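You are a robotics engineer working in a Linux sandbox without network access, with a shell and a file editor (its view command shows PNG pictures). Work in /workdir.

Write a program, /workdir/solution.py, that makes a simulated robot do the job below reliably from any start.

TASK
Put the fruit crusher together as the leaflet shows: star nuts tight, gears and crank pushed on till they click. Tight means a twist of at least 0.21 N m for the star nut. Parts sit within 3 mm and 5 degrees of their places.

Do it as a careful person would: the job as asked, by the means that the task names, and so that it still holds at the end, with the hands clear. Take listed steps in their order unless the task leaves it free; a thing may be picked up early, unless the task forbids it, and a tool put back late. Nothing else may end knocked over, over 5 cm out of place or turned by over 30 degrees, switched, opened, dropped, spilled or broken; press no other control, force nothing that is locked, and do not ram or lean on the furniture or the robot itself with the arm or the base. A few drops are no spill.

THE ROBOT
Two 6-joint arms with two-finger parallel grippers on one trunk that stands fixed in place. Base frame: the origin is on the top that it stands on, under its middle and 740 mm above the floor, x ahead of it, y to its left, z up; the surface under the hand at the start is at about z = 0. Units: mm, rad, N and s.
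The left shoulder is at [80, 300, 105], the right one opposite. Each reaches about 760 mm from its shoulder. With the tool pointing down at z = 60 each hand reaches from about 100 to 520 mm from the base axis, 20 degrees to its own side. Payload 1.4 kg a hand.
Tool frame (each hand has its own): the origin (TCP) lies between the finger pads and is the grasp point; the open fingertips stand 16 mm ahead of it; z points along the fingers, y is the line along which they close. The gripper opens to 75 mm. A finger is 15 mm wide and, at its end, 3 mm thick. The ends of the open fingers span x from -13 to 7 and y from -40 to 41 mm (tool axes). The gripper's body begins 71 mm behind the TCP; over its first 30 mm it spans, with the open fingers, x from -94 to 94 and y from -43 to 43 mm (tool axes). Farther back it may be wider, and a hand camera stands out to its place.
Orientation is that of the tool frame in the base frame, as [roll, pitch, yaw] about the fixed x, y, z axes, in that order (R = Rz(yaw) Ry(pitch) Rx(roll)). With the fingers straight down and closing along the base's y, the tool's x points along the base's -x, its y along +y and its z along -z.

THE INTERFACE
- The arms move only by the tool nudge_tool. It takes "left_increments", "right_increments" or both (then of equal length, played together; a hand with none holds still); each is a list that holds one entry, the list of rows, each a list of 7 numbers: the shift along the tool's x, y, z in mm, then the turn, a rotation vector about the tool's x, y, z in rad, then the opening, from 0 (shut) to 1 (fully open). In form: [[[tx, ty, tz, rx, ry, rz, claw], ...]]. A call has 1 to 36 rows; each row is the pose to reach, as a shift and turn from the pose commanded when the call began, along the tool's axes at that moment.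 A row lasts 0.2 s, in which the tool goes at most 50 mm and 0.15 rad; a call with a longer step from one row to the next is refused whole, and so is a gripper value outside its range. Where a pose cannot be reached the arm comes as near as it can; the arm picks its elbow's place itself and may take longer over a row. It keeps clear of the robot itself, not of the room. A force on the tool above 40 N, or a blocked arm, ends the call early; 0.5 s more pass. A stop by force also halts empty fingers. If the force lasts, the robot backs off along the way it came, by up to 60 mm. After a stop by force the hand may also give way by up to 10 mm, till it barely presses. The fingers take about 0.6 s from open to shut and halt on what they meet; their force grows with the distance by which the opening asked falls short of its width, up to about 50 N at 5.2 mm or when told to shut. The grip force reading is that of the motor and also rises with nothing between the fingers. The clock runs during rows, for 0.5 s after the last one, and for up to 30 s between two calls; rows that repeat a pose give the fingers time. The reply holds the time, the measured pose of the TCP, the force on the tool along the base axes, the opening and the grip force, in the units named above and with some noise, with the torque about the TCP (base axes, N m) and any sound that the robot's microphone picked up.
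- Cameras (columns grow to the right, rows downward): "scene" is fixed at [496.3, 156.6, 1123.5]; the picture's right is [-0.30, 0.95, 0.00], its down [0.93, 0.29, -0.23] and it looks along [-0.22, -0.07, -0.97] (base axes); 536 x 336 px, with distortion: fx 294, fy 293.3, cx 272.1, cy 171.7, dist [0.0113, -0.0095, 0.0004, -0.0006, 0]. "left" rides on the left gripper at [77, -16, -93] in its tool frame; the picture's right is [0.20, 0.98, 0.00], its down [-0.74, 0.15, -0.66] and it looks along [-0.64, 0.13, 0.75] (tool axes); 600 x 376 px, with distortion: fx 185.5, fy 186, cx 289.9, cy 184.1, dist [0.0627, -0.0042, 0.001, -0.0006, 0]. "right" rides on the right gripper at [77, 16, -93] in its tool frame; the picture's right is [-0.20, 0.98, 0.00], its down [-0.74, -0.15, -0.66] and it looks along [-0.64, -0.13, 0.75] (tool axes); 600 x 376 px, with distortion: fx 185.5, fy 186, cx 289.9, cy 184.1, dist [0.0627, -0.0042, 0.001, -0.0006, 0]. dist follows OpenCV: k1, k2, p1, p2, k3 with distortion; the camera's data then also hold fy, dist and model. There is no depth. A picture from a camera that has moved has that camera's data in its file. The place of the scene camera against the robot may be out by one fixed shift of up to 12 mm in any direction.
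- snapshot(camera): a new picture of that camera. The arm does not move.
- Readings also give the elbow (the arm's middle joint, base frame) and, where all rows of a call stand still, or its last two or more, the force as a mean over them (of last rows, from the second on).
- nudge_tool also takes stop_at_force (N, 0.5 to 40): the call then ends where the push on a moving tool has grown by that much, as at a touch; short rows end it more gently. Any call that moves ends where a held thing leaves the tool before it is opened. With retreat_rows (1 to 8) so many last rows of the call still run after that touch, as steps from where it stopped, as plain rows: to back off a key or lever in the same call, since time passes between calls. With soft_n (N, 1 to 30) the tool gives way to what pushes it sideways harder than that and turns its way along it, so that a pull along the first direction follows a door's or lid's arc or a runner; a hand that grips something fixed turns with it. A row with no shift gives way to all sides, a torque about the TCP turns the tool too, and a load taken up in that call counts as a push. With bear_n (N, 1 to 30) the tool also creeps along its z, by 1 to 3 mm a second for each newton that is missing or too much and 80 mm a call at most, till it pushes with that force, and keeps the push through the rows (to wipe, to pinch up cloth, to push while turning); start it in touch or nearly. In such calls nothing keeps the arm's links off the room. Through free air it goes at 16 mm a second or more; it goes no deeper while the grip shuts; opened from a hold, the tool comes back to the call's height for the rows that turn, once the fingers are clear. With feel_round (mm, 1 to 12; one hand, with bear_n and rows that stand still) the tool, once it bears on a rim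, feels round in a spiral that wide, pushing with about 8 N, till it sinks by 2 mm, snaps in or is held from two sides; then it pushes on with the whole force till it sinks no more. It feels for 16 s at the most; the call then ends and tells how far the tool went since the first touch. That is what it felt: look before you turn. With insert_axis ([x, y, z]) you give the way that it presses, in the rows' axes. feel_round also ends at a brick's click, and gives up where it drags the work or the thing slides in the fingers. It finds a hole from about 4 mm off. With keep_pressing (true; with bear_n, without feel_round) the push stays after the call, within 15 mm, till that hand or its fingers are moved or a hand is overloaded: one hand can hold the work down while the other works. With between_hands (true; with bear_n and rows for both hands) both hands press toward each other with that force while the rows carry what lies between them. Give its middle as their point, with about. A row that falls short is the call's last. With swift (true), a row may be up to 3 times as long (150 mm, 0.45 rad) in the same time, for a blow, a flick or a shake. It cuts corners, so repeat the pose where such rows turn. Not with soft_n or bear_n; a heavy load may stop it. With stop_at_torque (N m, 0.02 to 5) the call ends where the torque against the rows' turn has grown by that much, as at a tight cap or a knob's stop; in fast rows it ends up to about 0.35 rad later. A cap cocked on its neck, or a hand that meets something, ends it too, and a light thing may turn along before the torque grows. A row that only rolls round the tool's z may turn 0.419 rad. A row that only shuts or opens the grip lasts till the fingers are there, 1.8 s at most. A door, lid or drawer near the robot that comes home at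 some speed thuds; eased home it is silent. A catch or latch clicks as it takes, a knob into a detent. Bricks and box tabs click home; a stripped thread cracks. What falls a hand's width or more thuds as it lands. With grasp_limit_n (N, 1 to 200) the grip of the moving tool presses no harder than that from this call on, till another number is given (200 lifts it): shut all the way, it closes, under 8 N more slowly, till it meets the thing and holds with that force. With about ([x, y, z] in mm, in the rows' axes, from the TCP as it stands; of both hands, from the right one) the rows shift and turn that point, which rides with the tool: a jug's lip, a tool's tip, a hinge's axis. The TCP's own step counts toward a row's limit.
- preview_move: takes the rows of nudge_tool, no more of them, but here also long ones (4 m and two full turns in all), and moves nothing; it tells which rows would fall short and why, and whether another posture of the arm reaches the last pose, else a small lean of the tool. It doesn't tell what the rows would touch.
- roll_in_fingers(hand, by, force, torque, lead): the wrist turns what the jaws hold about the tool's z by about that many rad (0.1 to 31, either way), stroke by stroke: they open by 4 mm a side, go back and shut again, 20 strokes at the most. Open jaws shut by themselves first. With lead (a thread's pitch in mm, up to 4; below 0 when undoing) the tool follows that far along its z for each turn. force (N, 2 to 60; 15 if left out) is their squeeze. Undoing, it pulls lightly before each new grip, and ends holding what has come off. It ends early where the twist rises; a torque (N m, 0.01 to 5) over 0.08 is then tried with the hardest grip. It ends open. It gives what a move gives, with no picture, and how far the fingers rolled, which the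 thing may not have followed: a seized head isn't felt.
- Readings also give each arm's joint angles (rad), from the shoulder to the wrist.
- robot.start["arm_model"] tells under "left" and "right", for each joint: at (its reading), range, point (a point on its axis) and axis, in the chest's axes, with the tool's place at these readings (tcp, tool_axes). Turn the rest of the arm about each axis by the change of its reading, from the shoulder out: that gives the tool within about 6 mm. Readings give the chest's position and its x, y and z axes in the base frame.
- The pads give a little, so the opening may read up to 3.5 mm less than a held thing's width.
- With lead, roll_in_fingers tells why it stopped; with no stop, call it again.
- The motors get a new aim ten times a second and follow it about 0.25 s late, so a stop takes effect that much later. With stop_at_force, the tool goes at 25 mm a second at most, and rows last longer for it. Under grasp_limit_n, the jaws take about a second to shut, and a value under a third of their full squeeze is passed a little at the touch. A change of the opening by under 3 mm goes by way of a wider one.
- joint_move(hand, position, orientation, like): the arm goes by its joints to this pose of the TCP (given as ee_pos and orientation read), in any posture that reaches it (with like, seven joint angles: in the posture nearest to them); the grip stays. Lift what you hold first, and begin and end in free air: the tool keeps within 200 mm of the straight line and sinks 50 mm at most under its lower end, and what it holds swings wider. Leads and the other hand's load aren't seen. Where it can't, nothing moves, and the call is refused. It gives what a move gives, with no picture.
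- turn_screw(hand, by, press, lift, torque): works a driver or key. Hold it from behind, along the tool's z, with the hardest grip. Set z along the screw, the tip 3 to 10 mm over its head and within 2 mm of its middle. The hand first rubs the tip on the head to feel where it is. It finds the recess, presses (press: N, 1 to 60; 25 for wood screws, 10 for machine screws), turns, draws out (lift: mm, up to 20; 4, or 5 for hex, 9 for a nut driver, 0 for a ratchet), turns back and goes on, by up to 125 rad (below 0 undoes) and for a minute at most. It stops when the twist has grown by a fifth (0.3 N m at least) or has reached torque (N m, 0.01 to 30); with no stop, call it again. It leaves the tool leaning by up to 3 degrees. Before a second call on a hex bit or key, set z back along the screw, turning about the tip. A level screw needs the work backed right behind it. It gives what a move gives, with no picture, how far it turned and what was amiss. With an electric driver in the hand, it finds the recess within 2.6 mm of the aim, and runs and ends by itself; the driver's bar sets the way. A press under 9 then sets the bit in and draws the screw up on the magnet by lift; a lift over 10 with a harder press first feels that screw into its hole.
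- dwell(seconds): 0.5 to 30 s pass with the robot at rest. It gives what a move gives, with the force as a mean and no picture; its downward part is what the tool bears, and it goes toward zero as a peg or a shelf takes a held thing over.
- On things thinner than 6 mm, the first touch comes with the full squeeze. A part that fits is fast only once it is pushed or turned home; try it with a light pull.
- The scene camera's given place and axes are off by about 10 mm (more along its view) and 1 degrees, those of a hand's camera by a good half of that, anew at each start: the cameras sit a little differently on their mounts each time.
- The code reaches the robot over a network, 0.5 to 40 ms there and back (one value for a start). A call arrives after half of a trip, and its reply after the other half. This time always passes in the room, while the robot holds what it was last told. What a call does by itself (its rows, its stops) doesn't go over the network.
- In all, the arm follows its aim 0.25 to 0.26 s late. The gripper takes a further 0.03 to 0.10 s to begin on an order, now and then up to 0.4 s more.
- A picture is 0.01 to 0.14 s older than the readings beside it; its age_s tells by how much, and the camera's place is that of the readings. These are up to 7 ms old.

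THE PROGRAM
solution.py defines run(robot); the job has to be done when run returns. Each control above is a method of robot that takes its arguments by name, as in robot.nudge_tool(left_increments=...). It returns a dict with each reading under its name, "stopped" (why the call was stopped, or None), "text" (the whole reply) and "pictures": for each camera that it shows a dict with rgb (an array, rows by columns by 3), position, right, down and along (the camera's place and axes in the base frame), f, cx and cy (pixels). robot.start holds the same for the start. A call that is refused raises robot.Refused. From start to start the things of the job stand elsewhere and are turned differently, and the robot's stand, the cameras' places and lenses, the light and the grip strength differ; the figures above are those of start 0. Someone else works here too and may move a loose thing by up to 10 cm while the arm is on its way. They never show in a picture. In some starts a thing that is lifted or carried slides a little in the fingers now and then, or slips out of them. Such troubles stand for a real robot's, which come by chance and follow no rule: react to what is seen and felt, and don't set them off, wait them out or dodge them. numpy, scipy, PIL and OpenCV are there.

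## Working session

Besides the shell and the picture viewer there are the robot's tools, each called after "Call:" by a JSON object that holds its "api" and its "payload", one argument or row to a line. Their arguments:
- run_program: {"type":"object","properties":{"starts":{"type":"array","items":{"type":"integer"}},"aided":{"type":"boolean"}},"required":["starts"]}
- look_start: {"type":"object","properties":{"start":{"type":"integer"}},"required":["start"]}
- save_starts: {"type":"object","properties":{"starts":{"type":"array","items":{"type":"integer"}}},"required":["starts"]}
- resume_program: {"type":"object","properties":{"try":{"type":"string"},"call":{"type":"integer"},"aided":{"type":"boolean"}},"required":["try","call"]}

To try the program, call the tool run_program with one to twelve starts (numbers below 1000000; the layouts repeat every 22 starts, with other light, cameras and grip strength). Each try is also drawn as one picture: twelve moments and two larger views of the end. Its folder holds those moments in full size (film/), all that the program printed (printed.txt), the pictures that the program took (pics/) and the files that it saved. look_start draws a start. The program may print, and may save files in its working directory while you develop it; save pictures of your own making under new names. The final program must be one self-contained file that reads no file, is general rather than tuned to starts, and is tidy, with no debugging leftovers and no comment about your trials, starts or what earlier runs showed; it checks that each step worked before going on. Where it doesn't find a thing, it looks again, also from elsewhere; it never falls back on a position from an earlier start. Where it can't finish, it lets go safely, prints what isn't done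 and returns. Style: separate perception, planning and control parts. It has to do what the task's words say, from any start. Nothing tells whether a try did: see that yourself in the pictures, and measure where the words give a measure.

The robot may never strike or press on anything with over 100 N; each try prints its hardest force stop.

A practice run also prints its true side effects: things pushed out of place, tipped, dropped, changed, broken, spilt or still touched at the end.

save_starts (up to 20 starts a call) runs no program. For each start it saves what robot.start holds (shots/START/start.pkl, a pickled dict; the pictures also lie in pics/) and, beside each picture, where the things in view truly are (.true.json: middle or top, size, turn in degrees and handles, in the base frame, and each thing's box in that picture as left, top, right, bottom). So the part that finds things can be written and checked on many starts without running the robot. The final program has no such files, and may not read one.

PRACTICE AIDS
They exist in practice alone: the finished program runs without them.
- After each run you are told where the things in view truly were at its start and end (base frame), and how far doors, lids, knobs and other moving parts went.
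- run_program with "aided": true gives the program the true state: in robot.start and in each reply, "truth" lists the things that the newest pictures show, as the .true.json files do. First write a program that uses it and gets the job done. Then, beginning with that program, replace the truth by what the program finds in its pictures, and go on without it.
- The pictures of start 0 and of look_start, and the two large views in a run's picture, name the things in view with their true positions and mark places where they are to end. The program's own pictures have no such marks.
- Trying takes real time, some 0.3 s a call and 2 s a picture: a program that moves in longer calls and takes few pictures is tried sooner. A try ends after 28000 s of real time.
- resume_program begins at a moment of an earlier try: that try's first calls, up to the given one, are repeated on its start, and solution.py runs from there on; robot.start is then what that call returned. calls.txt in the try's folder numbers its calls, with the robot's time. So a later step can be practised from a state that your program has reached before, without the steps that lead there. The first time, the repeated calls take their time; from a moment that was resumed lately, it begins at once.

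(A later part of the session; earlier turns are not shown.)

```bash
cd /workdir/src; cat g_world.py h_pictures.py i_eyes.py
```

```text
# ======================================================================
# The world as the robot believes it to be
# ======================================================================

WORK_AREA = ((100, 545), (-620, 700))


def about_middle(shape, room_pose, covariance):
    """The covariance of a shape's twist, from one in the room's axes about its middle."""
    a = adjoint(shift(*shape.middle) @ pose(room_pose[:3, :3].T))
    return a @ covariance @ a.T


class Thing(Body):
    def __init__(self, belief, kind):
        super().__init__(belief, None, np.eye(4), np.zeros((6, 6)))
        self.kind, self.shape, self.known, self.inspected = kind, kind.shape, False, False

    @property
    def middle(self):
        return apply(self.pose, self.shape.middle)

    def put(self, parent, room_pose, covariance):
        """The covariance is given in the room's axes."""
        super().put(parent, room_pose, about_middle(self.shape, room_pose, covariance))
        self.known = True

    def forget(self):
        """The thing's pose is kept only as the place where it was last seen."""
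        self.put(None, self.pose, np.zeros((6, 6)))
        self.known = self.inspected = False

    def about_middle(self, covariance):
        """The covariance of the thing's twist, from one in the room's axes."""
        return about_middle(self.shape, self.pose, covariance)

    def about_parent(self, covariance):
        """The covariance of the thing's twist, from one in its parent's axes."""
        a = adjoint(inverse(self.local))
        return a @ covariance @ a.T


class Hand(Linkage):
    """An arm with its gripper."""

    def __init__(self, belief, chest, name):
        super().__init__(belief, chest, SIDES[name])
        self.name, self.camera_shape = name, camera_shape(SIDES[name])
        self.gap, self.held, self.grip, self.gripped_gap = FULL_GAP, None, None, 0.0

    def fingers(self, tool, gap):
        return [(finger, tool @ shift(y=sign * gap / 2)) for finger, sign in zip(FINGERS, SIGNS)]

    @property
    def has_lost_part(self):
        return bool(self.held) and self.gap < 0.4 * self.gripped_gap

    def bodies(self, motors=None):
        """The shapes of the whole arm, each with its pose, as it stands or at other joint angles."""
        motors = self.motors if motors is None else motors
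        tool, links = self.tool_at(motors), self.links_at(motors)
        return (self.fingers(tool, self.gap) + [(PALM, tool), (self.camera_shape, tool)]
                + [(shape, links[k]) for k, shape in LINK_SHAPES.items()])


class World:
    def __init__(self):
        self.belief = Belief()
        chest = Body(self.belief, None, shift(z=105) @ rot_y(-1 * DEG), spread((5, 4, 3.5), (0.6, 1.0, 1.8)))
        self.hands = [Hand(self.belief, chest, name) for name in SIDES]
        self.things = []
        self.board, self.frame = self.add(BOARD), self.add(FRAME)
        self.board.local = shift(np.mean(WORK_AREA[0]), 0, BOARD_TOP)

    def add(self, kind):
        self.things.append(Thing(self.belief, kind))
        return self.things[-1]

    @property
    def unseen_height(self):
        """How high the things may stand whose places are not known."""
        return max((BOARD_TOP + thing.kind.height for thing in self.things if not thing.known), default=0.0)

    def other(self, hand):
        return self.hands[hand is self.hands[0]]

    def holder(self, thing):
        return next((hand for hand in self.hands if hand.held is thing), None)

    def beyond_board(self, point):
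        """How far a point lies beyond the board's nearest edge, and the way out over that edge."""
        local = apply(inverse(self.board.pose), point)[:2]
        beyond = np.abs(local) - self.board.shape.high[:2]
        return beyond.max(), self.board.pose[:3, beyond.argmax()] * np.sign(local[beyond.argmax()])

    def ground(self, point):
        return BOARD_TOP if not self.board.known or self.beyond_board(point)[0] < 0 else 0.0

    def has_room(self, shape, placed):
        """Whether the shape stays out of the known things."""
        points = apply(placed, shape.skin(shape.radius / 4))
        return all(thing.shape.outside_by(apply(inverse(thing.pose), points)).min() > -3 for thing in self.things
                   if thing.known and thing is not self.board
                   and norm(thing.middle - apply(placed, shape.middle)) < thing.shape.radius + shape.radius)
# ======================================================================
# Perception I: pictures, and fitting a shape's edges to a picture
# ======================================================================

POOR_FIT, GOOD_FIT, LIKELY_FIT, SURE_FIT = 0.27, 0.36, 0.46, 0.5


def soft_step(x):
    return 1 / (1 + np.exp(-np.clip(x, -20, 20)))


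def tint_likeness(colours, board_colour, tint):
    """How much each colour looks like the tint, from 0 to 1, in the light that falls on the board."""
    logs = np.log((np.maximum(colours, 0) + 4) / (board_colour + 4).astype(np.float32))
    light, red, blue = logs[..., 1], logs[..., 0] - logs[..., 1], logs[..., 2] - logs[..., 1]
    if tint == "board":
        return soft_step((light + 0.2) / 0.12)
    if tint == "brass":
        return soft_step((0.5 * red - blue - 0.38) / 0.07)
    if tint == "red":
        return soft_step((red + 0.5 * blue - 0.33) / 0.06)
    green = soft_step((-red - 0.35 * blue - 0.14) / 0.035)
    if tint == "green":
        return green
    if tint == "black":
        dark = soft_step((-light - 1.0 + 1.5 * np.clip(blue - red, 0, 0.35)) / 0.12)
        return dark * (1 - green) * soft_step((0.3 - red) / 0.05) * soft_step((blue + 0.4) / 0.07)
    neutral = soft_step((blue - red - 0.18) / 0.04) * (1 - green)
    return neutral * soft_step((light + (0.65 if tint == "white" else 1.2)) / 0.13)


class Picture:
    """An image with its lens; covers are the robot's parts, in the camera's axes."""

    def __init__(self, shot, camera):
        self.image = cv2.GaussianBlur(shot["rgb"].astype(np.float32), (0, 0), 0.6)
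        self.size = np.array(self.image.shape[1::-1])
        self.focal = np.array([shot["f"], shot.get("fy", shot["f"])])
        self.centre = np.array([shot["cx"], shot["cy"]])
        self.distortion = np.array(shot.get("dist", np.zeros(5)))
        self.camera, self.covers, self.board_colour = camera, [], None

    @property
    def pose(self):
        return self.camera.pose

    def project(self, points):
        """The pixels of points that are given in the camera's axes."""
        depth = np.maximum(points[..., 2], 1e-3)
        x, y = points[..., 0] / depth, points[..., 1] / depth
        k1, k2, p1, p2, _ = self.distortion
        r2 = np.minimum(x * x + y * y, 6)
        gain = 1 + k1 * r2 + k2 * r2 * r2
        return np.stack([x * gain + 2 * p1 * x * y + p2 * (r2 + 2 * x * x),
                         y * gain + p1 * (r2 + 2 * y * y) + 2 * p2 * x * y], -1) * self.focal + self.centre

    def in_sight(self, points, covers, margin=1.0):
        """Which of the points, given in the camera's axes, are in the image and behind no cover."""
        pixels = self.project(points)
        seen = (points[:, 2] > 20) & (pixels > 3).all(1) & (pixels < self.size - 4).all(1)
        for shape, placed in covers:
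            if seen.any():
                back = inverse(placed)
                seen[seen] = ~shape.hides(back[:3, 3], apply(back, points[seen]), margin)
        return seen

    def colours(self, pixels):
        """The colours at a two-dimensional array of pixels."""
        return cv2.remap(self.image, pixels.astype(np.float32), None, cv2.INTER_CUBIC, borderMode=cv2.BORDER_REPLICATE)

    def likeness(self, colours, tint):
        return tint_likeness(colours, self.board_colour, tint)


class Evidence:
    """Maps of the edges and tints in a part of a picture, to score many placings of a contour at once."""

    def __init__(self, picture, low, high):
        self.picture, self.low = picture, np.clip(low, 0, picture.size - 4).astype(int)
        high = np.clip(high, self.low + 4, picture.size).astype(int)
        self.crop, self.maps = picture.image[self.low[1]:high[1], self.low[0]:high[0]], {}
        dx, dy = (cv2.Sobel(self.crop, cv2.CV_32F, *order, scale=1 / 8) for order in ((1, 0), (0, 1)))
        xx, xy, yy = (cv2.transform(product, np.ones((1, 3))) for product in (dx * dx, dx * dy, dy * dy))
        slopes = [np.sqrt(np.maximum(c * c * xx + 2 * c * s * xy + s * s * yy, 0))
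                  for c, s, _ in (map(float, heading(k * PI / 6)) for k in range(6))]
        self.layers = {None: [slope / (slope + 10) for slope in slopes]}

    def read(self, tint, blur, layer, pixels):
        """Values from a blurred map of a tint, or with no tint from those of the edges' six directions."""
        if tint not in self.layers:
            self.layers[tint] = [self.picture.likeness(self.crop, tint)]
        if (tint, blur) not in self.maps:
            self.maps[tint, blur] = np.array([np.pad(cv2.GaussianBlur(values, (0, 0), blur), 1)
                                              for values in self.layers[tint]])
        at = np.clip(pixels + (1.5 - self.low).astype(np.float32), 0, np.float32(self.crop.shape[1::-1]) + 1)
        return self.maps[tint, blur][layer, at[..., 1].astype(np.int32), at[..., 0].astype(np.int32)]

    def scores(self, contour, pixels, blur):
        """How well the contour fits with its points at each of these sets of pixels."""
        pixels, weights = pixels.astype(np.float32), (contour.weights / contour.weights.sum()).astype(np.float32)
        layer = np.round(np.arctan2(contour.normals[:, 1], contour.normals[:, 0]) / (PI / 6)).astype(int) % 6
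        scores = self.read(None, blur, layer, pixels) @ weights
        for tint in set(contour.edges.tints[contour.rim]):
            rim = contour.rim & (contour.edges.tints == tint)
            step = ((0.8 + 0.6 * blur) * contour.normals[rim]).astype(np.float32)
            inside, outside = (self.read(TINTS[tint], blur, 0, pixels[:, rim] + k * step) for k in (-1, 1))
            scores += 0.7 * (inside - outside) @ weights[rim]
        return scores


class Contour:
    """The edges that a shape would show in a picture, and how they move with a twist of the shape."""

    def __init__(self, picture, shape, placed, covers, most=350):
        eye = inverse(placed)[:3, 3]
        edges, outline = shape.edges_seen_from(eye)
        seen = picture.in_sight(apply(placed, edges.points), covers)
        self.share = edges.lengths[seen].sum() / max(edges.lengths.sum(), 1e-6)
        stride = max(int(math.ceil(seen.sum() / most)), 1)
        index = np.flatnonzero(seen)[::stride]
        self.picture, self.edges, outline = picture, edges[index], outline[index]
        self.outward = unit(self.edges.normals.sum(1))
        self.move_to(placed)
        rays = self.edges.points - eye
        beside = unit(np.cross(rays, self.edges.directions))
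        beside *= np.sign((beside * self.outward).sum(1))[:, None]
        passing = rays + beside * np.linalg.norm(rays, axis=1, keepdims=True) * 2 / picture.focal[0]
        self.rim = outline & (self.edges.tints > 0) & ~shape.hides(eye, eye + 3 * passing, 0.0)
        self.outward = np.where(outline[:, None], beside, self.outward)
        self.move_to(placed)
        self.length = stride * self.lengths.sum()
        self.weights = np.minimum(stride * self.lengths, 6) * self.edges.crispness * np.where(outline, 1, 0.6)

    def move_to(self, placed):
        points = self.edges.points
        self.pixels = self.picture.project(apply(placed, points))
        shifted = self.picture.project(apply(placed, points + 0.05 * np.eye(3)[:, None]))
        by_shift = np.moveaxis(shifted - self.pixels, 0, -1) / 0.05
        self.jacobian = np.concatenate([by_shift, np.cross(points[:, None], by_shift)], -1)
        along = np.einsum("nij,nj->ni", by_shift, self.edges.directions)
        self.lengths = np.linalg.norm(along, axis=1) * self.edges.lengths
        normals = unit(np.c_[-along[:, 1], along[:, 0]])
        self.normals = normals * np.where(np.einsum("ni,nij,nj->n", normals, by_shift, self.outward) < 0, -1, 1)[:, None]
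        self.slopes = np.einsum("ni,nij->nj", self.normals, self.jacobian)

    def likeness(self, colours):
        """For colours that are sampled across each edge, how much they look like its tint."""
        result = np.zeros(colours.shape[:2], np.float32)
        for tint in set(self.edges.tints[self.rim]):
            rows = self.rim & (self.edges.tints == tint)
            result[rows] = self.picture.likeness(colours[rows], TINTS[tint])
        return result

    def nearest_edges(self, reach):
        """For each point the way to the likeliest edge along its normal, that edge's clarity, and the tint's fall."""
        steps = np.arange(-math.ceil(2 * reach) - 2.5, math.ceil(2 * reach) + 2.6, 0.5)
        across = self.pixels[:, None] + self.normals[:, None] * steps[:, None]
        along = np.c_[self.normals[:, 1], -self.normals[:, 0]][:, None]
        colours = sum(self.picture.colours(across + k * along) for k in (-1, 0, 1)) / 3
        slope = np.linalg.norm(colours[:, 2:] - colours[:, :-2], axis=2)[:, 1:-1]
        likeness = self.likeness(colours)
        fall = likeness[:, :-6] - likeness[:, 6:]
        before, here, after, steps = slope[:, :-2], slope[:, 1:-1], slope[:, 2:], steps[3:-3]
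        appeal = np.sqrt(here) * np.exp(-0.5 * (steps / (1.5 * reach)) ** 2) * (1 + 1.5 * np.clip(fall, -0.4, 1))
        appeal[(here < before) | (here <= after) | (here < 2.5)] = 0
        rows, best = np.arange(len(appeal)), appeal.argmax(1)
        a, b, c = before[rows, best], here[rows, best], after[rows, best]
        found = appeal[rows, best] > 0
        ways = np.where(found, steps[best] + 0.25 * (a - c) / np.minimum(a - 2 * b + c, -1e-6), 0)
        return ways, found * b / (b + 6), fall[:, len(steps) // 2]

    def search(self, covariance, rng):
        """The twist, within the covariance, that lays the edges best on the picture."""
        wander, prior = self.wander(covariance), np.linalg.inv(covariance)
        evidence = Evidence(self.picture, self.pixels.min(0) - 3 * wander - 8, self.pixels.max(0) + 3 * wander + 8)
        mean, scatter = np.zeros(6), covariance
        for blur in np.geomspace(np.clip(wander / 2.5, 1, 4), 0.7, 3 if wander < 4 else 6):
            twists = rng.multivariate_normal(mean, scatter, 400 if wander < 4 else 900, method="cholesky")
            twists[0] = mean
            pixels = (twists @ self.jacobian.reshape(-1, 6).T).reshape(len(twists), -1, 2) + self.pixels
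            scores = evidence.scores(self, pixels, blur) - 0.002 * ((twists @ prior) * twists).sum(1)
            elite = twists[np.argsort(-scores)[:25]]
            mean, scatter = elite[:6].mean(0), 1.3 * np.cov(elite.T) + 1e-4 * covariance
        return mean

    def wander(self, covariance):
        """By how many pixels the edges may be off."""
        return math.sqrt(np.percentile(((self.slopes @ covariance) * self.slopes).sum(1), 85))


@dataclass
class Sighting:
    """A shape's pose in a camera's axes, with what the picture tells about it and how well it fits."""
    placed: np.ndarray
    information: np.ndarray = field(default_factory=lambda: np.zeros((6, 6)))
    pull: np.ndarray = field(default_factory=lambda: np.zeros(6))
    edges: float = 0.0
    tint: float = 0.0
    share: float = 0.0
    length: float = 0.0

    @property
    def score(self):
        return 0.7 * self.edges + 0.3 * self.tint

    @property
    def seen(self):
        return self.score > GOOD_FIT and self.length > 40

    @property
    def absent(self):
        """Enough of the shape should show, and does not."""
        return self.score < POOR_FIT and self.length > 100


def measure_edges(contour, reach):
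    """The ways to the picture's edges, and the weight of each in a least-squares fit."""
    ways, clarity, _ = contour.nearest_edges(reach)
    return ways, clarity * contour.weights / (6 * (0.25 * reach + 0.1) ** 2)


def robust(weights, residuals, reach):
    return weights / (1 + (residuals / (0.7 * reach)) ** 2) ** 2


def judge(contour, placed):
    """The sighting of a shape at the pose that its contour is in."""
    ways, clarity, fall = contour.nearest_edges(0.7)
    weights = robust(clarity * contour.weights / (6 * 0.28 ** 2), ways, 0.7)
    hits = np.minimum(1.6 * clarity, 1) * np.exp(-0.5 * (ways / 0.6) ** 2)
    edges = np.average(hits, weights=contour.weights)
    rim = contour.rim & (contour.weights > 0)
    tint = np.average(fall[rim], weights=contour.weights[rim]) if rim.sum() > 4 else edges
    return Sighting(placed, (contour.slopes.T * weights) @ contour.slopes, contour.slopes.T @ (weights * ways),
                    edges, tint, contour.share, contour.length)


def fit_shape(picture, shape, expected, covariance, covers, rng):
    """Finds the shape near its expected pose in the camera's axes; covariance is that of a twist of it."""
    contour = Contour(picture, shape, expected, covers, most=130)
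    if len(contour.pixels) < 12:
        return Sighting(expected, share=contour.share)
    placed, prior = expected, np.linalg.inv(covariance)
    if contour.wander(covariance) > 1.0:
        placed = expected @ from_twist(contour.search(covariance, rng))
    contour = Contour(picture, shape, placed, covers)
    for count, reach in enumerate((2.0, 1.5, 1.0, 0.8, 0.7)):
        if len(contour.pixels) < 12:
            return Sighting(expected, share=contour.share)
        ways, weights = measure_edges(contour, reach)
        strayed, step = to_twist(inverse(expected) @ placed), np.zeros(6)
        for _ in range(4):
            weighted = contour.slopes.T * robust(weights, ways - contour.slopes @ step, reach)
            step = np.linalg.solve(weighted @ contour.slopes + prior, weighted @ ways - prior @ strayed)
        placed = placed @ from_twist(step)
        if count == 1:
            contour = Contour(picture, shape, placed, covers)
        else:
            contour.move_to(placed)
    return judge(contour, placed)


# ======================================================================
# Perception II: looking at things that are roughly known
# ======================================================================

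OPEN_FINGERS = open_fingers_shape()


class Eyes:
    def __init__(self, robot, world):
        self.robot, self.world, self.rng = robot, world, np.random.default_rng(0)
        self.board_hues = {}
        given = robot.start["pictures"]["scene"]
        axes = np.column_stack([given["right"], given["down"], given["along"]])
        self.scene_camera = Body(world.belief, None, pose(Rotation.from_matrix(axes).as_matrix(), given["position"]),
                                 spread((11, 11, 18), 0.8))

    def overview(self):
        """A new picture of the scene camera."""
        picture = Picture(self.robot.snapshot(camera="scene")["pictures"]["scene"], self.scene_camera)
        picture.covers = [(shape, inverse(picture.pose) @ placed)
                          for hand in self.world.hands for shape, placed in hand.bodies()]
        self.gauge_light(picture)
        return picture

    def picture(self, hand):
        """A new picture of a hand's camera."""
        picture = Picture(self.robot.snapshot(camera=hand.name)["pictures"][hand.name], hand.camera)
        bodies = hand.bodies()[:3] + self.world.other(hand).bodies()
        picture.covers = [(shape, inverse(hand.camera.pose) @ placed) for shape, placed in bodies]
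        self.gauge_light(picture)
        return picture

    def covers(self, picture, but=None):
        back = inverse(picture.pose)
        return picture.covers + [(thing.shape, back @ thing.pose) for thing in self.world.things
                                 if thing.known and thing is not but]

    def gauge_light(self, picture):
        """Finds the colour that the bare board has in the picture."""
        board = self.world.board
        grid = np.stack(np.meshgrid(np.arange(-140, 141, 20), np.arange(-400, 401, 20), 0), -1).reshape(-1, 3)
        points = apply(inverse(picture.pose) @ board.pose, grid)
        points = points[picture.in_sight(points, self.covers(picture, board), margin=6.0)]
        colours = self.board_hues.setdefault(picture.camera, [])
        if len(points) > 12 or not colours:
            pixels = picture.project(points)[None] if len(points) > 12 else self.rng.random((1, 500, 2)) * picture.size
            colours.append(np.median(picture.colours(pixels)[0], axis=0))
        hue = np.median([colour / colour[1] for colour in colours], axis=0)
        picture.board_colour = hue * math.sqrt(colours[-1][1] * np.median([colour[1] for colour in colours]))

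    def sight(self, picture, thing, slack=0.0, twist=np.zeros(6)):
        """Fits the thing near where it is believed to be, or a twist away; slack is a covariance to search beyond that."""
        covariance = self.world.belief.covariance_of(thing.jacobian_from(picture.camera))
        covariance = 1.5 * covariance + slack + thing.about_middle(spread(0.3, 0.2))
        return fit_shape(picture, thing.shape, inverse(picture.pose) @ thing.pose @ from_twist(twist), covariance,
                         self.covers(picture, thing), self.rng)

    def follow(self, picture, thing, slack=None, enough=SURE_FIT):
        """Learns from the picture where the thing is, and returns the sighting.

        If it fits less than enough where it should be, it is sought as far around as the covariance slack.
        """
        sighting = self.sight(picture, thing)
        if slack is not None and sighting.score < enough and sighting.length > 20:
            twists = self.rng.multivariate_normal(np.zeros(6), slack, 14) * np.linspace(0, 1.3, 14)[:, None]
            other = max((self.sight(picture, thing, slack / 4, twist) for twist in twists),
                        key=lambda s: s.score * (s.length > 0.6 * sighting.length))
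            if other.score > max(sighting.score + 0.12, GOOD_FIT + 0.05) and other.length > 40:
                self.world.belief.loosen(thing, slack)
                sighting = other
        if sighting.seen:
            self.accept(picture, thing, thing.shape, sighting, thing.kind.round)
        return sighting

    def accept(self, picture, body, shape, sighting, is_round=False):
        """Takes a sighting into the belief, allowing for errors that all of its edges share."""
        middle = apply(sighting.placed, shape.middle)
        pixel, reach = norm(middle) / picture.focal[0], min(shape.radius, norm(middle) / 2)
        across = math.hypot(0.1, 0.15 * pixel)
        shared = spread((across, across, across * max(norm(middle) / reach, 1)), across / reach / DEG)
        to_body = adjoint(inverse(sighting.placed) @ axes_pose(middle, X, middle))
        shared = to_body @ shared @ to_body.T + is_round * np.diag([0, 0, 0, 0, 0, 1.0])
        damping = np.linalg.inv(np.eye(6) + sighting.information @ shared)

        def pull():
            residual = to_twist(inverse(body.pose) @ picture.pose @ sighting.placed)
            return damping @ (sighting.information @ residual + sighting.pull)

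        self.world.belief.fuse(body.jacobian_from(picture.camera), damping @ sighting.information, pull)

    def find_own_fingers(self, hand, picture):
        """Finds how the camera sits on the hand, from the open fingers in its picture."""
        covariance = self.world.belief.covariance_of(hand.tool.jacobian_from(hand.camera))
        expected = inverse(hand.camera.local)
        sighting = max((fit_shape(picture, OPEN_FINGERS, expected, 1.5 * covariance, [], self.rng) for _ in range(3)),
                       key=lambda s: s.score)
        if sighting.score > 0.45:
            self.accept(picture, hand.tool, OPEN_FINGERS, sighting)
        return sighting
```

```bash
cd /workdir/src; cat k_space.py l_plans.py
```

```text
# ======================================================================
# Planning I: clearance and routes through free air
# ======================================================================

class Setback(Exception):
    """A step did not go as planned; the message says what was seen or felt."""


FAR = 30.0
STAND = Shape([cylinder(48, 0, 900, corners=8),
               Solid(grid((-400, -60), (-500, 600), 0)[[0, 1, 3, 2]], grid((-500, -340), (-500, 600), 700)[[0, 1, 3, 2]])]
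              + [solid for s in SIGNS for solid in (cylinder(48, 0, 150, at=(60, 300 * s), corners=8),
                                                    box(22, 98, *span(s, 195, 405), 0, 24))], 50.0)
HAND_HULL = np.vstack([PALM.corners, grid((-76, 6), (-48, 48), -60.7), PAD + 20 * Y, PAD - 20 * Y])


@functools.cache
def hand_skin(shape, fine):
    """Points on a part of the hand; the fine ones lie closest at the fingertips."""
    if not fine:
        return shape.skin(20)
    points = shape.skin(12)
    return np.vstack([points[points[:, 2] < -15], shape.skin(4)[shape.skin(4)[:, 2] > -15]]) if shape in FINGERS else points


class Space:
    """What a hand has to keep clear of. Things that are not known may stand anywhere up to the floor."""

    def __init__(self, world, hand, ignore=(), other_arm=True, floor=0.0):
        self.world, self.hand, self.floor, self.bodies = world, hand, floor, []
        self.on_board = inverse(world.board.pose)
        self.add((thing.shape, thing.pose) for thing in world.things
                 if thing.known and thing not in ignore and thing.parent is not hand.tool and thing is not world.board)
        self.other_arm = world.other(hand).bodies() if other_arm else []
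        self.add([(STAND, np.eye(4)), (BLOCK, world.board.pose)] + self.other_arm)

    def add(self, bodies):
        self.bodies += [(shape, inverse(placed), apply(placed, shape.corners)) for shape, placed in bodies]

    def height(self, points):
        """How far points are from the board, the table and the floor."""
        beside = (np.abs(apply(self.on_board, points)[..., :2]) - self.world.board.shape.high[:2]).max(-1)
        return np.minimum(points[..., 2] - self.floor, np.maximum(beside, points[..., 2] - BOARD_TOP))

    def distances(self, points, far=FAR):
        """From each point to the nearest body, as far as far."""
        flat = points.reshape(-1, 3)
        result, low, high = np.full(len(flat), far), flat.min(0) - far, flat.max(0) + far
        for shape, back, corners in self.bodies:
            if (corners.max(0) > low).all() and (corners.min(0) < high).all():
                local = apply(back, flat)
                near = np.flatnonzero(((local > shape.low - far) & (local < shape.high + far)).all(1))
                if len(near):
                    result[near] = np.minimum(result[near], shape.outside_by(local[near]))
        return result.reshape(points.shape[:-1])

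    def clearance(self, motors, gap, held=None, fine=False):
        """For a stack of joint angles, how far arm, hand and what it holds are from the bodies and from the floor."""
        hand = self.hand
        parts = hand.fingers(np.eye(4), gap) + [(PALM, np.eye(4)), (hand.camera_shape, np.eye(4))]
        skin = [apply(placed, hand_skin(shape, fine)) for shape, placed in parts]
        skin += [apply(held.local, held.shape.skin(15))] if held else []
        links = hand.links_at(motors)
        points = apply(links[5] @ shift(*TOOL_OUT) @ hand.tool.local, np.vstack(skin))
        balls = np.stack([apply(links[link], middle) for link, middle in LINK_BALLS], 1)
        nearest = np.minimum(self.distances(points), LINK_SHAPES[1].outside_by(
            apply(inverse(links[1]), points).reshape(-1, 3)).reshape(points.shape[:-1])).min(1)
        nearest = np.minimum(nearest, self.distances(balls, FAR + LINK_RADIUS).min(1) - LINK_RADIUS)
        return nearest, np.minimum(self.height(points).min(1), self.height(balls).min(1) - LINK_RADIUS)

    def free(self, motors, gap, held=None, fine=False):
        return np.minimum(*self.clearance(motors, gap, held, fine))

    def route(self, start, goal, gap, held=None):
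        """Joint angles to pass through from start to goal, keeping well clear except near those two."""
        hand, rng, ends = self.hand, np.random.default_rng(1), np.array([start, goal])
        tips, margins = hand.tool_at(ends)[:, :3, 3], self.free(ends, gap, held) - 2

        def clear(motors, slope):
            away = np.linalg.norm(hand.tool_at(motors)[:, None, :3, 3] - tips, axis=2)
            return self.free(motors, gap, held) > np.minimum((margins + slope * away).min(1), 6 + 70 * slope)

        @functools.cache
        def passable(a, b, slope):
            path = np.linspace(stops[a], stops[b], int(sweep(stops[a], stops[b]) / 20) + 5)[1:-1]
            return all(clear(path[k::3], slope).all() for k in (1, 2, 0))

        stops = [start, goal]
        for end in ends:
            tool = hand.tool_at(end)
            stops += [hand.motors_for(moved(tool @ shift(z=-back), up * Z)) for back in (0, 40) for up in (30, 70, 130)]
            stops += [hand.motors_for(moved(tool, 40 * heading(k * PI / 2) + 80 * Z)) for k in range(4)]
            stops += [end - angle * np.eye(6)[1] for angle in (0.15, 0.35, 0.6)]
        middle = ends.mean(0) * [1, 0, 0, 0, 0, 1] + [0, -0.1, 1.3, 1.2, PI / 2, 0]
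        stops += list(middle + np.linspace(0, 1, 14)[:, None] * rng.normal(0, [0.6, 0.3, 0.3, 0.2, 0.4, 0.6], (14, 6)))
        stops = np.array(stops[:2] + [stop for stop in stops[2:] if hand.room(stop) > -0.02])
        for slope in (0.2, 0.1, 0.01):
            lengths = sweep(stops[:, None], stops) + 150
            if not passable(0, 1, slope):
                lengths[:, 2 + np.flatnonzero(~clear(stops[2:], slope))] = np.inf
            for _ in range(400):
                before, way = dijkstra(lengths, indices=0, return_predecessors=True)[1], [1]
                while way[0] > 0:
                    way.insert(0, before[way[0]])
                if way[0] < 0:
                    break
                blocked = next((leg for leg in zip(way, way[1:]) if not passable(*leg, slope)), None)
                if not blocked:
                    return list(stops[way[1:]])
                lengths[blocked] = np.inf
        raise Setback(f"no free way for the {hand.name} arm")


def sweep(a, b):
    """Roughly how far the hand's parts travel between two sets of joint angles."""
    return np.linalg.norm((b - a) * [480, 520, 430, 260, 190, 130], axis=-1)


def awkwardness(hand, motors):
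    """A cost for postures near the joints' ends, with a folded wrist, or far stretched; infinite if out of reach."""
    room = hand.room(motors)
    cost = (8 * np.maximum(0.2 - room, 0) + 3 * np.maximum(np.abs(motors[..., 4] - PI / 2) - 0.9, 0)
            + 0.1 * np.abs(motors[..., 5]) + np.maximum(1.0 - motors[..., 2], 0))
    return np.where(room > 0.05, cost, np.inf)
# ======================================================================
# Planning II: which hand takes a part, how, and where it is put down on the way
# ======================================================================

BACK_OFF, LIFT, HOVER = 35.0, 30.0, 5.0
PICK_PLAYS, DROP_PLAYS = (8.0, 4.0), (3.5, 2.0)
HOP_COST = 3.0
FIRST_TURN, STROKE_PLAY = 35 * DEG, 4.0


class Station:
    """Equivalent poses in which a part is taken or left, and what each grip of each hand costs there.

    The costs start as cheap guesses; the full check is made only for those that a plan relies on.
    """

    def __init__(self, spaces, grips, poses, extra=0.0, way_out=LIFT * Z, plays=DROP_PLAYS):
        self.spaces, self.grips, self.poses, self.way_out, self.choices = spaces, grips, poses, way_out, plays
        self.tools = poses[:, None] @ np.array([grip.tool for grip in grips])
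        self.costs = np.array([self.guess(space) for space in spaces]) + np.reshape(extra, (-1, 1))
        self.plays = {}

    def guess(self, space):
        hand = space.hand
        costs = np.maximum(awkwardness(hand, hand.motors_for(self.tools)),
                           awkwardness(hand, hand.motors_for(moved(self.tools, self.way_out))))
        tools = self.tools[np.isfinite(costs)]
        lowest = space.height(apply(tools, np.vstack([HAND_HULL, hand.camera_shape.corners[8::2]]))).min(-1)
        costs[np.isfinite(costs)] += np.where(lowest > -3, 0.5 * (1 + tools[:, 2, 2]), np.inf)
        return costs

    def carried(self, variant, grip):
        """Tool poses that are passed with the part in the hand."""
        return np.array([moved(self.tools[variant, grip], self.way_out * k) for k in (0.3, 0.6, 1)])

    def check(self, arm, variant, grip):
        space, tool, width = self.spaces[arm], self.tools[variant, grip], self.grips[grip].width
        hand, leeway = space.hand, self.grips[grip].leeway
        backing = hand.motors_for(np.array([moved(tool @ shift(z=-back), up * Z)
                                            for back, up in ((0, 0), (12, 0), (BACK_OFF, 0), (BACK_OFF, 25))]))
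        carrying = hand.motors_for(self.carried(variant, grip))
        best = np.inf, 0.0
        if hand.room(np.vstack([backing[:3], carrying])).min() > 0.03 and hand.room(backing[3]) > -0.1:
            for extra, play in enumerate(self.choices):
                if extra < best[0]:
                    beside, above = map(np.min, space.clearance(backing, min(width + 2 * play, FULL_GAP), fine=True))
                    if above + leeway > 1.0:
                        best = min(best, (extra + crowding(beside + leeway) + 1.5 * max(1 - above / 6, 0) ** 2, play))
        if best[0] < np.inf:
            best = best[0] + crowding(space.clearance(carrying, width, fine=True)[0].min() + leeway) / 2, best[1]
        self.costs[arm, variant, grip] += best[0]
        self.plays[arm, variant, grip] = best[1]


class StudStation(Station):
    """A nut has to be turned onto its stud before it is let go."""

    def carried(self, variant, grip):
        turning = self.poses[variant] @ rot_z(FIRST_TURN * np.array([0.5, 1])) @ self.grips[grip].tool
        return np.vstack([super().carried(variant, grip), moved(turning, 0.6 * self.way_out), moved(turning, self.way_out)])


def crowding(clearance):
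    return 4 * max(1 - clearance / 8, 0) ** 2 if clearance > 0.3 else np.inf


def wrist_levers(hand, tools, points, direction):
    """With what lever a force along the direction at each point bends the wrist of a hand at each tool pose."""
    links = hand.links_at(np.nan_to_num(hand.motors_for(tools)))
    return np.linalg.norm([(np.cross(points - link[..., :3, 3], direction) * link[..., :3, axis]).sum(-1)
                           for link, axis in zip(links[3:], (1, 0, 2))], axis=0)


@dataclass
class Hop:
    """One carry: the hand takes the part at source with the grip and leaves it at target."""
    hand: Hand
    grip: Grip
    source: np.ndarray
    target: np.ndarray
    pick_play: float
    drop_play: float
    final: bool
    cost: float


def cheapest_chain(first, rests, last, most_hops):
    """The cheapest carries from first to last by way of rests, as (cost, [(from, to, arm, grip)])."""
    grip_costs = np.array([grip.cost for grip in first.grips]) + HOP_COST
    takes, leaves = [first] + [take for _, take in rests], [leave for leave, _ in rests] + [last]
    taking = np.array([(s.costs.min(1) + grip_costs).ravel() for s in takes])
    leaving = np.array([s.costs.min(1).ravel() for s in leaves])
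    reached, history, best = np.r_[0, np.full(len(rests), np.inf)], [], (np.inf, [])
    for _ in range(most_hops):
        holding = reached[:, None] + taking
        arriving = holding.min(0) + leaving
        history.append((holding.argmin(0), arriving.argmin(1)))
        if arriving[-1].min() < best[0]:
            chain, to = [], len(rests)
            for sources, holds in reversed(history):
                chain.insert(0, (takes[sources[holds[to]]], leaves[to], *divmod(holds[to], len(first.grips))))
                to = sources[holds[to]] - 1
            best = arriving[-1].min(), chain
        reached = np.r_[np.inf, arriving[:-1].min(1)]
    return best


def checked_chain(first, rests, last, most_hops):
    """The first carry of the cheapest chain that stands the full check, or None."""
    for _ in range(1500):
        cost, chain = cheapest_chain(first, rests, last, most_hops)
        if not chain:
            return None
        uses = [(station, arm, station.costs[arm, :, grip].argmin(), grip)
                for source, target, arm, grip in chain for station in (source, target)]
        doubtful = [use for use in uses if use[1:] not in use[0].plays]
        if not doubtful:
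            (source, arm, start, grip), (target, _, end, _) = uses[:2]
            return Hop(source.spaces[arm].hand, first.grips[grip], source.poses[start], target.poses[end],
                       source.plays[arm, start, grip], target.plays[arm, end, grip], target is last, cost)
        doubtful[0][0].check(*doubtful[0][1:])
    return None


class Planner:
    def __init__(self, world):
        self.world = world

    def seat_station(self, spaces, grips, seat):
        kind, frame = seat.kind, self.world.frame.pose
        outward = frame[:3, :3] @ seat.outward
        poses, extra = frame @ seat.local @ kind.symmetries, 0.0
        if kind is DISH:
            leans = np.array([6, 8, 11])
            poses = np.array([turned(p, -lean * DEG * p[:3, 1], apply(p, (kind.shape.low[0] + 3, 0, 0)))
                              for p in poses for lean in leans])
            extra = np.tile(leans / 5, 2)
        elif kind in (WHITE_ROLLER, BLACK_ROLLER):
            drops = np.array([0, 5, 9])
            poses, extra = np.vstack([moved(poses, drop * Z) for drop in drops]), np.repeat(drops / 4, len(poses))
        elif kind in (NUT, CRANK):
            poses = poses[0] @ rot_z(np.arange(24) * PI / 12)
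            extra = (1 + poses[:, 2, 0]) * (kind is CRANK)
        station = (StudStation if kind is NUT else Station)(spaces, grips, poses, extra, outward * (seat.travel + HOVER))
        station.costs[..., [not grip.mounts for grip in grips]] = np.inf
        if seat.clicks:
            station.costs += [wrist_levers(space.hand, station.tools, poses[0, :3, 3], outward) / 30 for space in spaces]
        return station

    def free_spots(self, space, part):
        """Places on the board with room around them: near the part, and near some within easy reach."""
        board, reach = self.world.board, part.shape.radius
        half = board.shape.high[:2] - max(0.8 * reach, 35)
        spots = apply(board.pose, grid(np.linspace(-half[0], half[0], 14), np.linspace(-half[1], half[1], 38), 15))
        room = space.distances(spots, 150.0) - reach
        wishes = [part.middle[:2], (430, 0), (400, 220), (400, -220), (260, 380), (260, -380)]
        picks = {np.argmin(np.linalg.norm(spots[:, :2] - wish, axis=1) + 6 * np.maximum(55 - room, 0)) for wish in wishes}
        return [spots[k, :2] for k in sorted(picks) if room[k] > 12]

    def rest_stations(self, spaces, grips, part):
        """Pairs of stations, for leaving the part on the board and for taking it up again."""
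        kind, pairs = part.kind, []
        rests = kind.rests[:2] if kind is NUT and part.pose[2, 2] < -0.5 else kind.rests[:1]
        tilts = [0.0] + [sign * kind.teeter * share for share in (0.5, 1) for sign in SIGNS if kind.teeter]
        for spot, rest in itertools.product(self.free_spots(spaces[0], part), rests):
            yaws = np.arange(0, 2 * PI / (kind.symmetry if rest[2, 2] > 0.9 else 1) - 0.01, PI / 6)
            for yaw in yaws:
                leans = [(abs(t), turn(t * axis) @ rest) for t in tilts for axis in ((X, Y) if t else (X,))]
                poses = np.array([kind.standing(rot_z(yaw) @ lean, *spot, BOARD_TOP) for _, lean in leans])
                extra = np.repeat([5 * tilt for tilt, _ in leans], kind.symmetry) + norm(spot - part.middle[:2]) / 600
                pairs.append((Station(spaces, grips, (poses[:, None] @ kind.symmetries).reshape(-1, 4, 4), extra),
                              Station(spaces, grips, poses[0] @ kind.symmetries, 0.2, plays=PICK_PLAYS)))
        return pairs

    def first_station(self, spaces, part):
        """Where the part is now; in a hand, the grip that it is held with is the only one to begin with."""
        hand, kind = self.world.holder(part), part.kind
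        if not hand:
            return Station(spaces, kind.grips, part.pose @ kind.symmetries, plays=PICK_PLAYS)
        actual = Grip(inverse(part.local), hand.grip.width, 1.0, hand.grip.mounts, leeway=1.5)
        station, use = Station(spaces, kind.grips + [actual], part.pose[None]), (self.world.hands.index(hand), 0, len(kind.grips))
        station.costs[:] = np.inf
        station.costs[use] = station.plays[use] = 0.0
        return station

    def next_hop(self, part, seat):
        """The first carry on the part's way to its seat."""
        spaces = [Space(self.world, hand, ignore=[part], other_arm=False) for hand in self.world.hands]
        first = self.first_station(spaces, part)
        last = self.seat_station(spaces, first.grips, seat)
        hop = checked_chain(first, [], last, 1)
        if not hop or hop.cost > 3 * HOP_COST:
            hop = checked_chain(first, self.rest_stations(spaces, first.grips, part), last, 4) or hop
        if not hop:
            raise Setback(f"no way to take the {part.kind.name} to its seat")
        return hop

    def way_to_put_down(self, part):
        """A carry that leaves a held part on the board."""
        spaces = [Space(self.world, hand, ignore=[part], other_arm=False) for hand in self.world.hands]
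        first = self.first_station(spaces, part)
        for leave, _ in self.rest_stations(spaces, first.grips, part):
            hop = checked_chain(first, [], leave, 1)
            if hop:
                return hop
        raise Setback(f"no place to put the {part.kind.name} down")


@dataclass
class Stroke:
    """A hand's turn of a nut: from this pose of the tool in the seat's axes, clockwise by the angle."""
    hand: Hand
    tool: np.ndarray
    angle: float
    worth: float


def first_turn(world, hand, end, travel):
    """The longest turn with which the hand can bring the nut that it holds to this pose on the top of its stud."""
    angles, space = np.arange(FIRST_TURN, 110 * DEG, 5 * DEG), Space(world, hand, other_arm=False)
    tools, fits = end @ rot_z(angles) @ inverse(hand.held.local), np.ones(len(angles), bool)
    for out in (travel - 2, travel + 20):
        motors = hand.motors_for(moved(tools, out * Z))
        fits &= hand.room(motors) > 0.06
        if fits.any():
            fits[fits] = space.clearance(motors[fits], hand.gap, fine=True)[0] > 3.5
    return angles[max(np.argmin(np.r_[fits, False]) - 1, 0)]


def best_stroke(world, seat):
    """The longest turn that a hand can give the nut all the way down its stud."""
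    yaws, strokes = -np.arange(72) * 5 * DEG, []
    for hand, depth, lean in itertools.product(world.hands, (9, 12), range(0, 36, 5)):
        space, fits = Space(world, hand, ignore=[seat.part], other_arm=False), np.ones(len(yaws), bool)
        tools = rot_z(yaws) @ shift(z=NUT_TOP - depth / 2) @ rot_y(PI - lean * DEG) @ shift(1, 0, depth / 2 - 16)
        for out in (0, seat.travel):
            motors = hand.motors_for(world.frame.pose @ seat.local @ moved(tools, out * Z))
            fits &= hand.room(motors) > 0.04
            if fits.any():
                fits[fits] = space.clearance(motors[fits], NUT_WIDTH + 2 * STROKE_PLAY, fine=True)[0] > 2
        for first in np.flatnonzero(fits):
            angle = (np.argmin(np.r_[np.roll(fits, -first)[:25], False]) - 1) * 5 * DEG
            strokes.append(Stroke(hand, tools[first], angle, angle * (1 + depth / 30 - lean / 100)))
    best = max(strokes, key=lambda stroke: stroke.worth, default=None)
    if not best or best.angle < 10 * DEG:
        raise Setback("no room to turn the star nut")
    return best


def view_for(space, points, distances, lowest=35 * DEG, taste=None, through=()):
    """Joint angles from which the hand's camera sees the points beside its fingers, with little travel, or None.

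    taste gives a cost for directions from the points to the camera; the sight lines may pass through some things.
    """
    hand, rng, count = space.hand, np.random.default_rng(2), 12000
    points = np.atleast_2d(points)
    swing = -hand.side * yaw_of(points.mean(0) - arm_foot(hand.side))
    postures = rng.uniform([swing - 0.5, 0, 0, 0.9, 0.4, -2], [swing + 0.5, 0, 0, 3.3, 2.75, 2], (count, 6))
    cameras = hand.tool_at(postures) @ hand.camera.local
    rays = np.c_[rng.uniform(-0.55, 0.55, count), rng.uniform(-0.6, -0.15, count), np.ones(count)]
    outward, distance = -unit(np.einsum("nij,nj->ni", cameras[:, :3, :3], rays)), rng.uniform(*distances, count)
    cameras[:, :3, 3] = points.mean(0) + outward * distance[:, None]
    motors = hand.motors_for(cameras @ inverse(hand.camera.local))
    costs = awkwardness(hand, motors) + sweep(hand.motors, motors) / 500 + distance / 60 + (taste(outward) if taste else 0)
    costs[outward[:, 2] < math.sin(lowest)] = np.inf
    order = np.argsort(np.nan_to_num(costs, nan=np.inf))[:np.isfinite(costs).sum()]
    blinds = [(thing.shape, thing.pose) for thing in space.world.things if thing.known and thing not in through]
    for (shape, placed), point in itertools.product(blinds + space.other_arm, points):
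        back = inverse(placed)
        margin = min(3.0, shape.outside_by(apply(back, point[None]))[0] - 0.5)
        order = order[~shape.hides(apply(back, point), apply(back, cameras[order, :3, 3]), margin)]
    for first in range(0, min(len(order), 600), 30):
        some = motors[order[first:first + 30]]
        some = some[space.free(some, hand.gap, hand.held) > 22]
        if len(some):
            return some[0]
    return None
```

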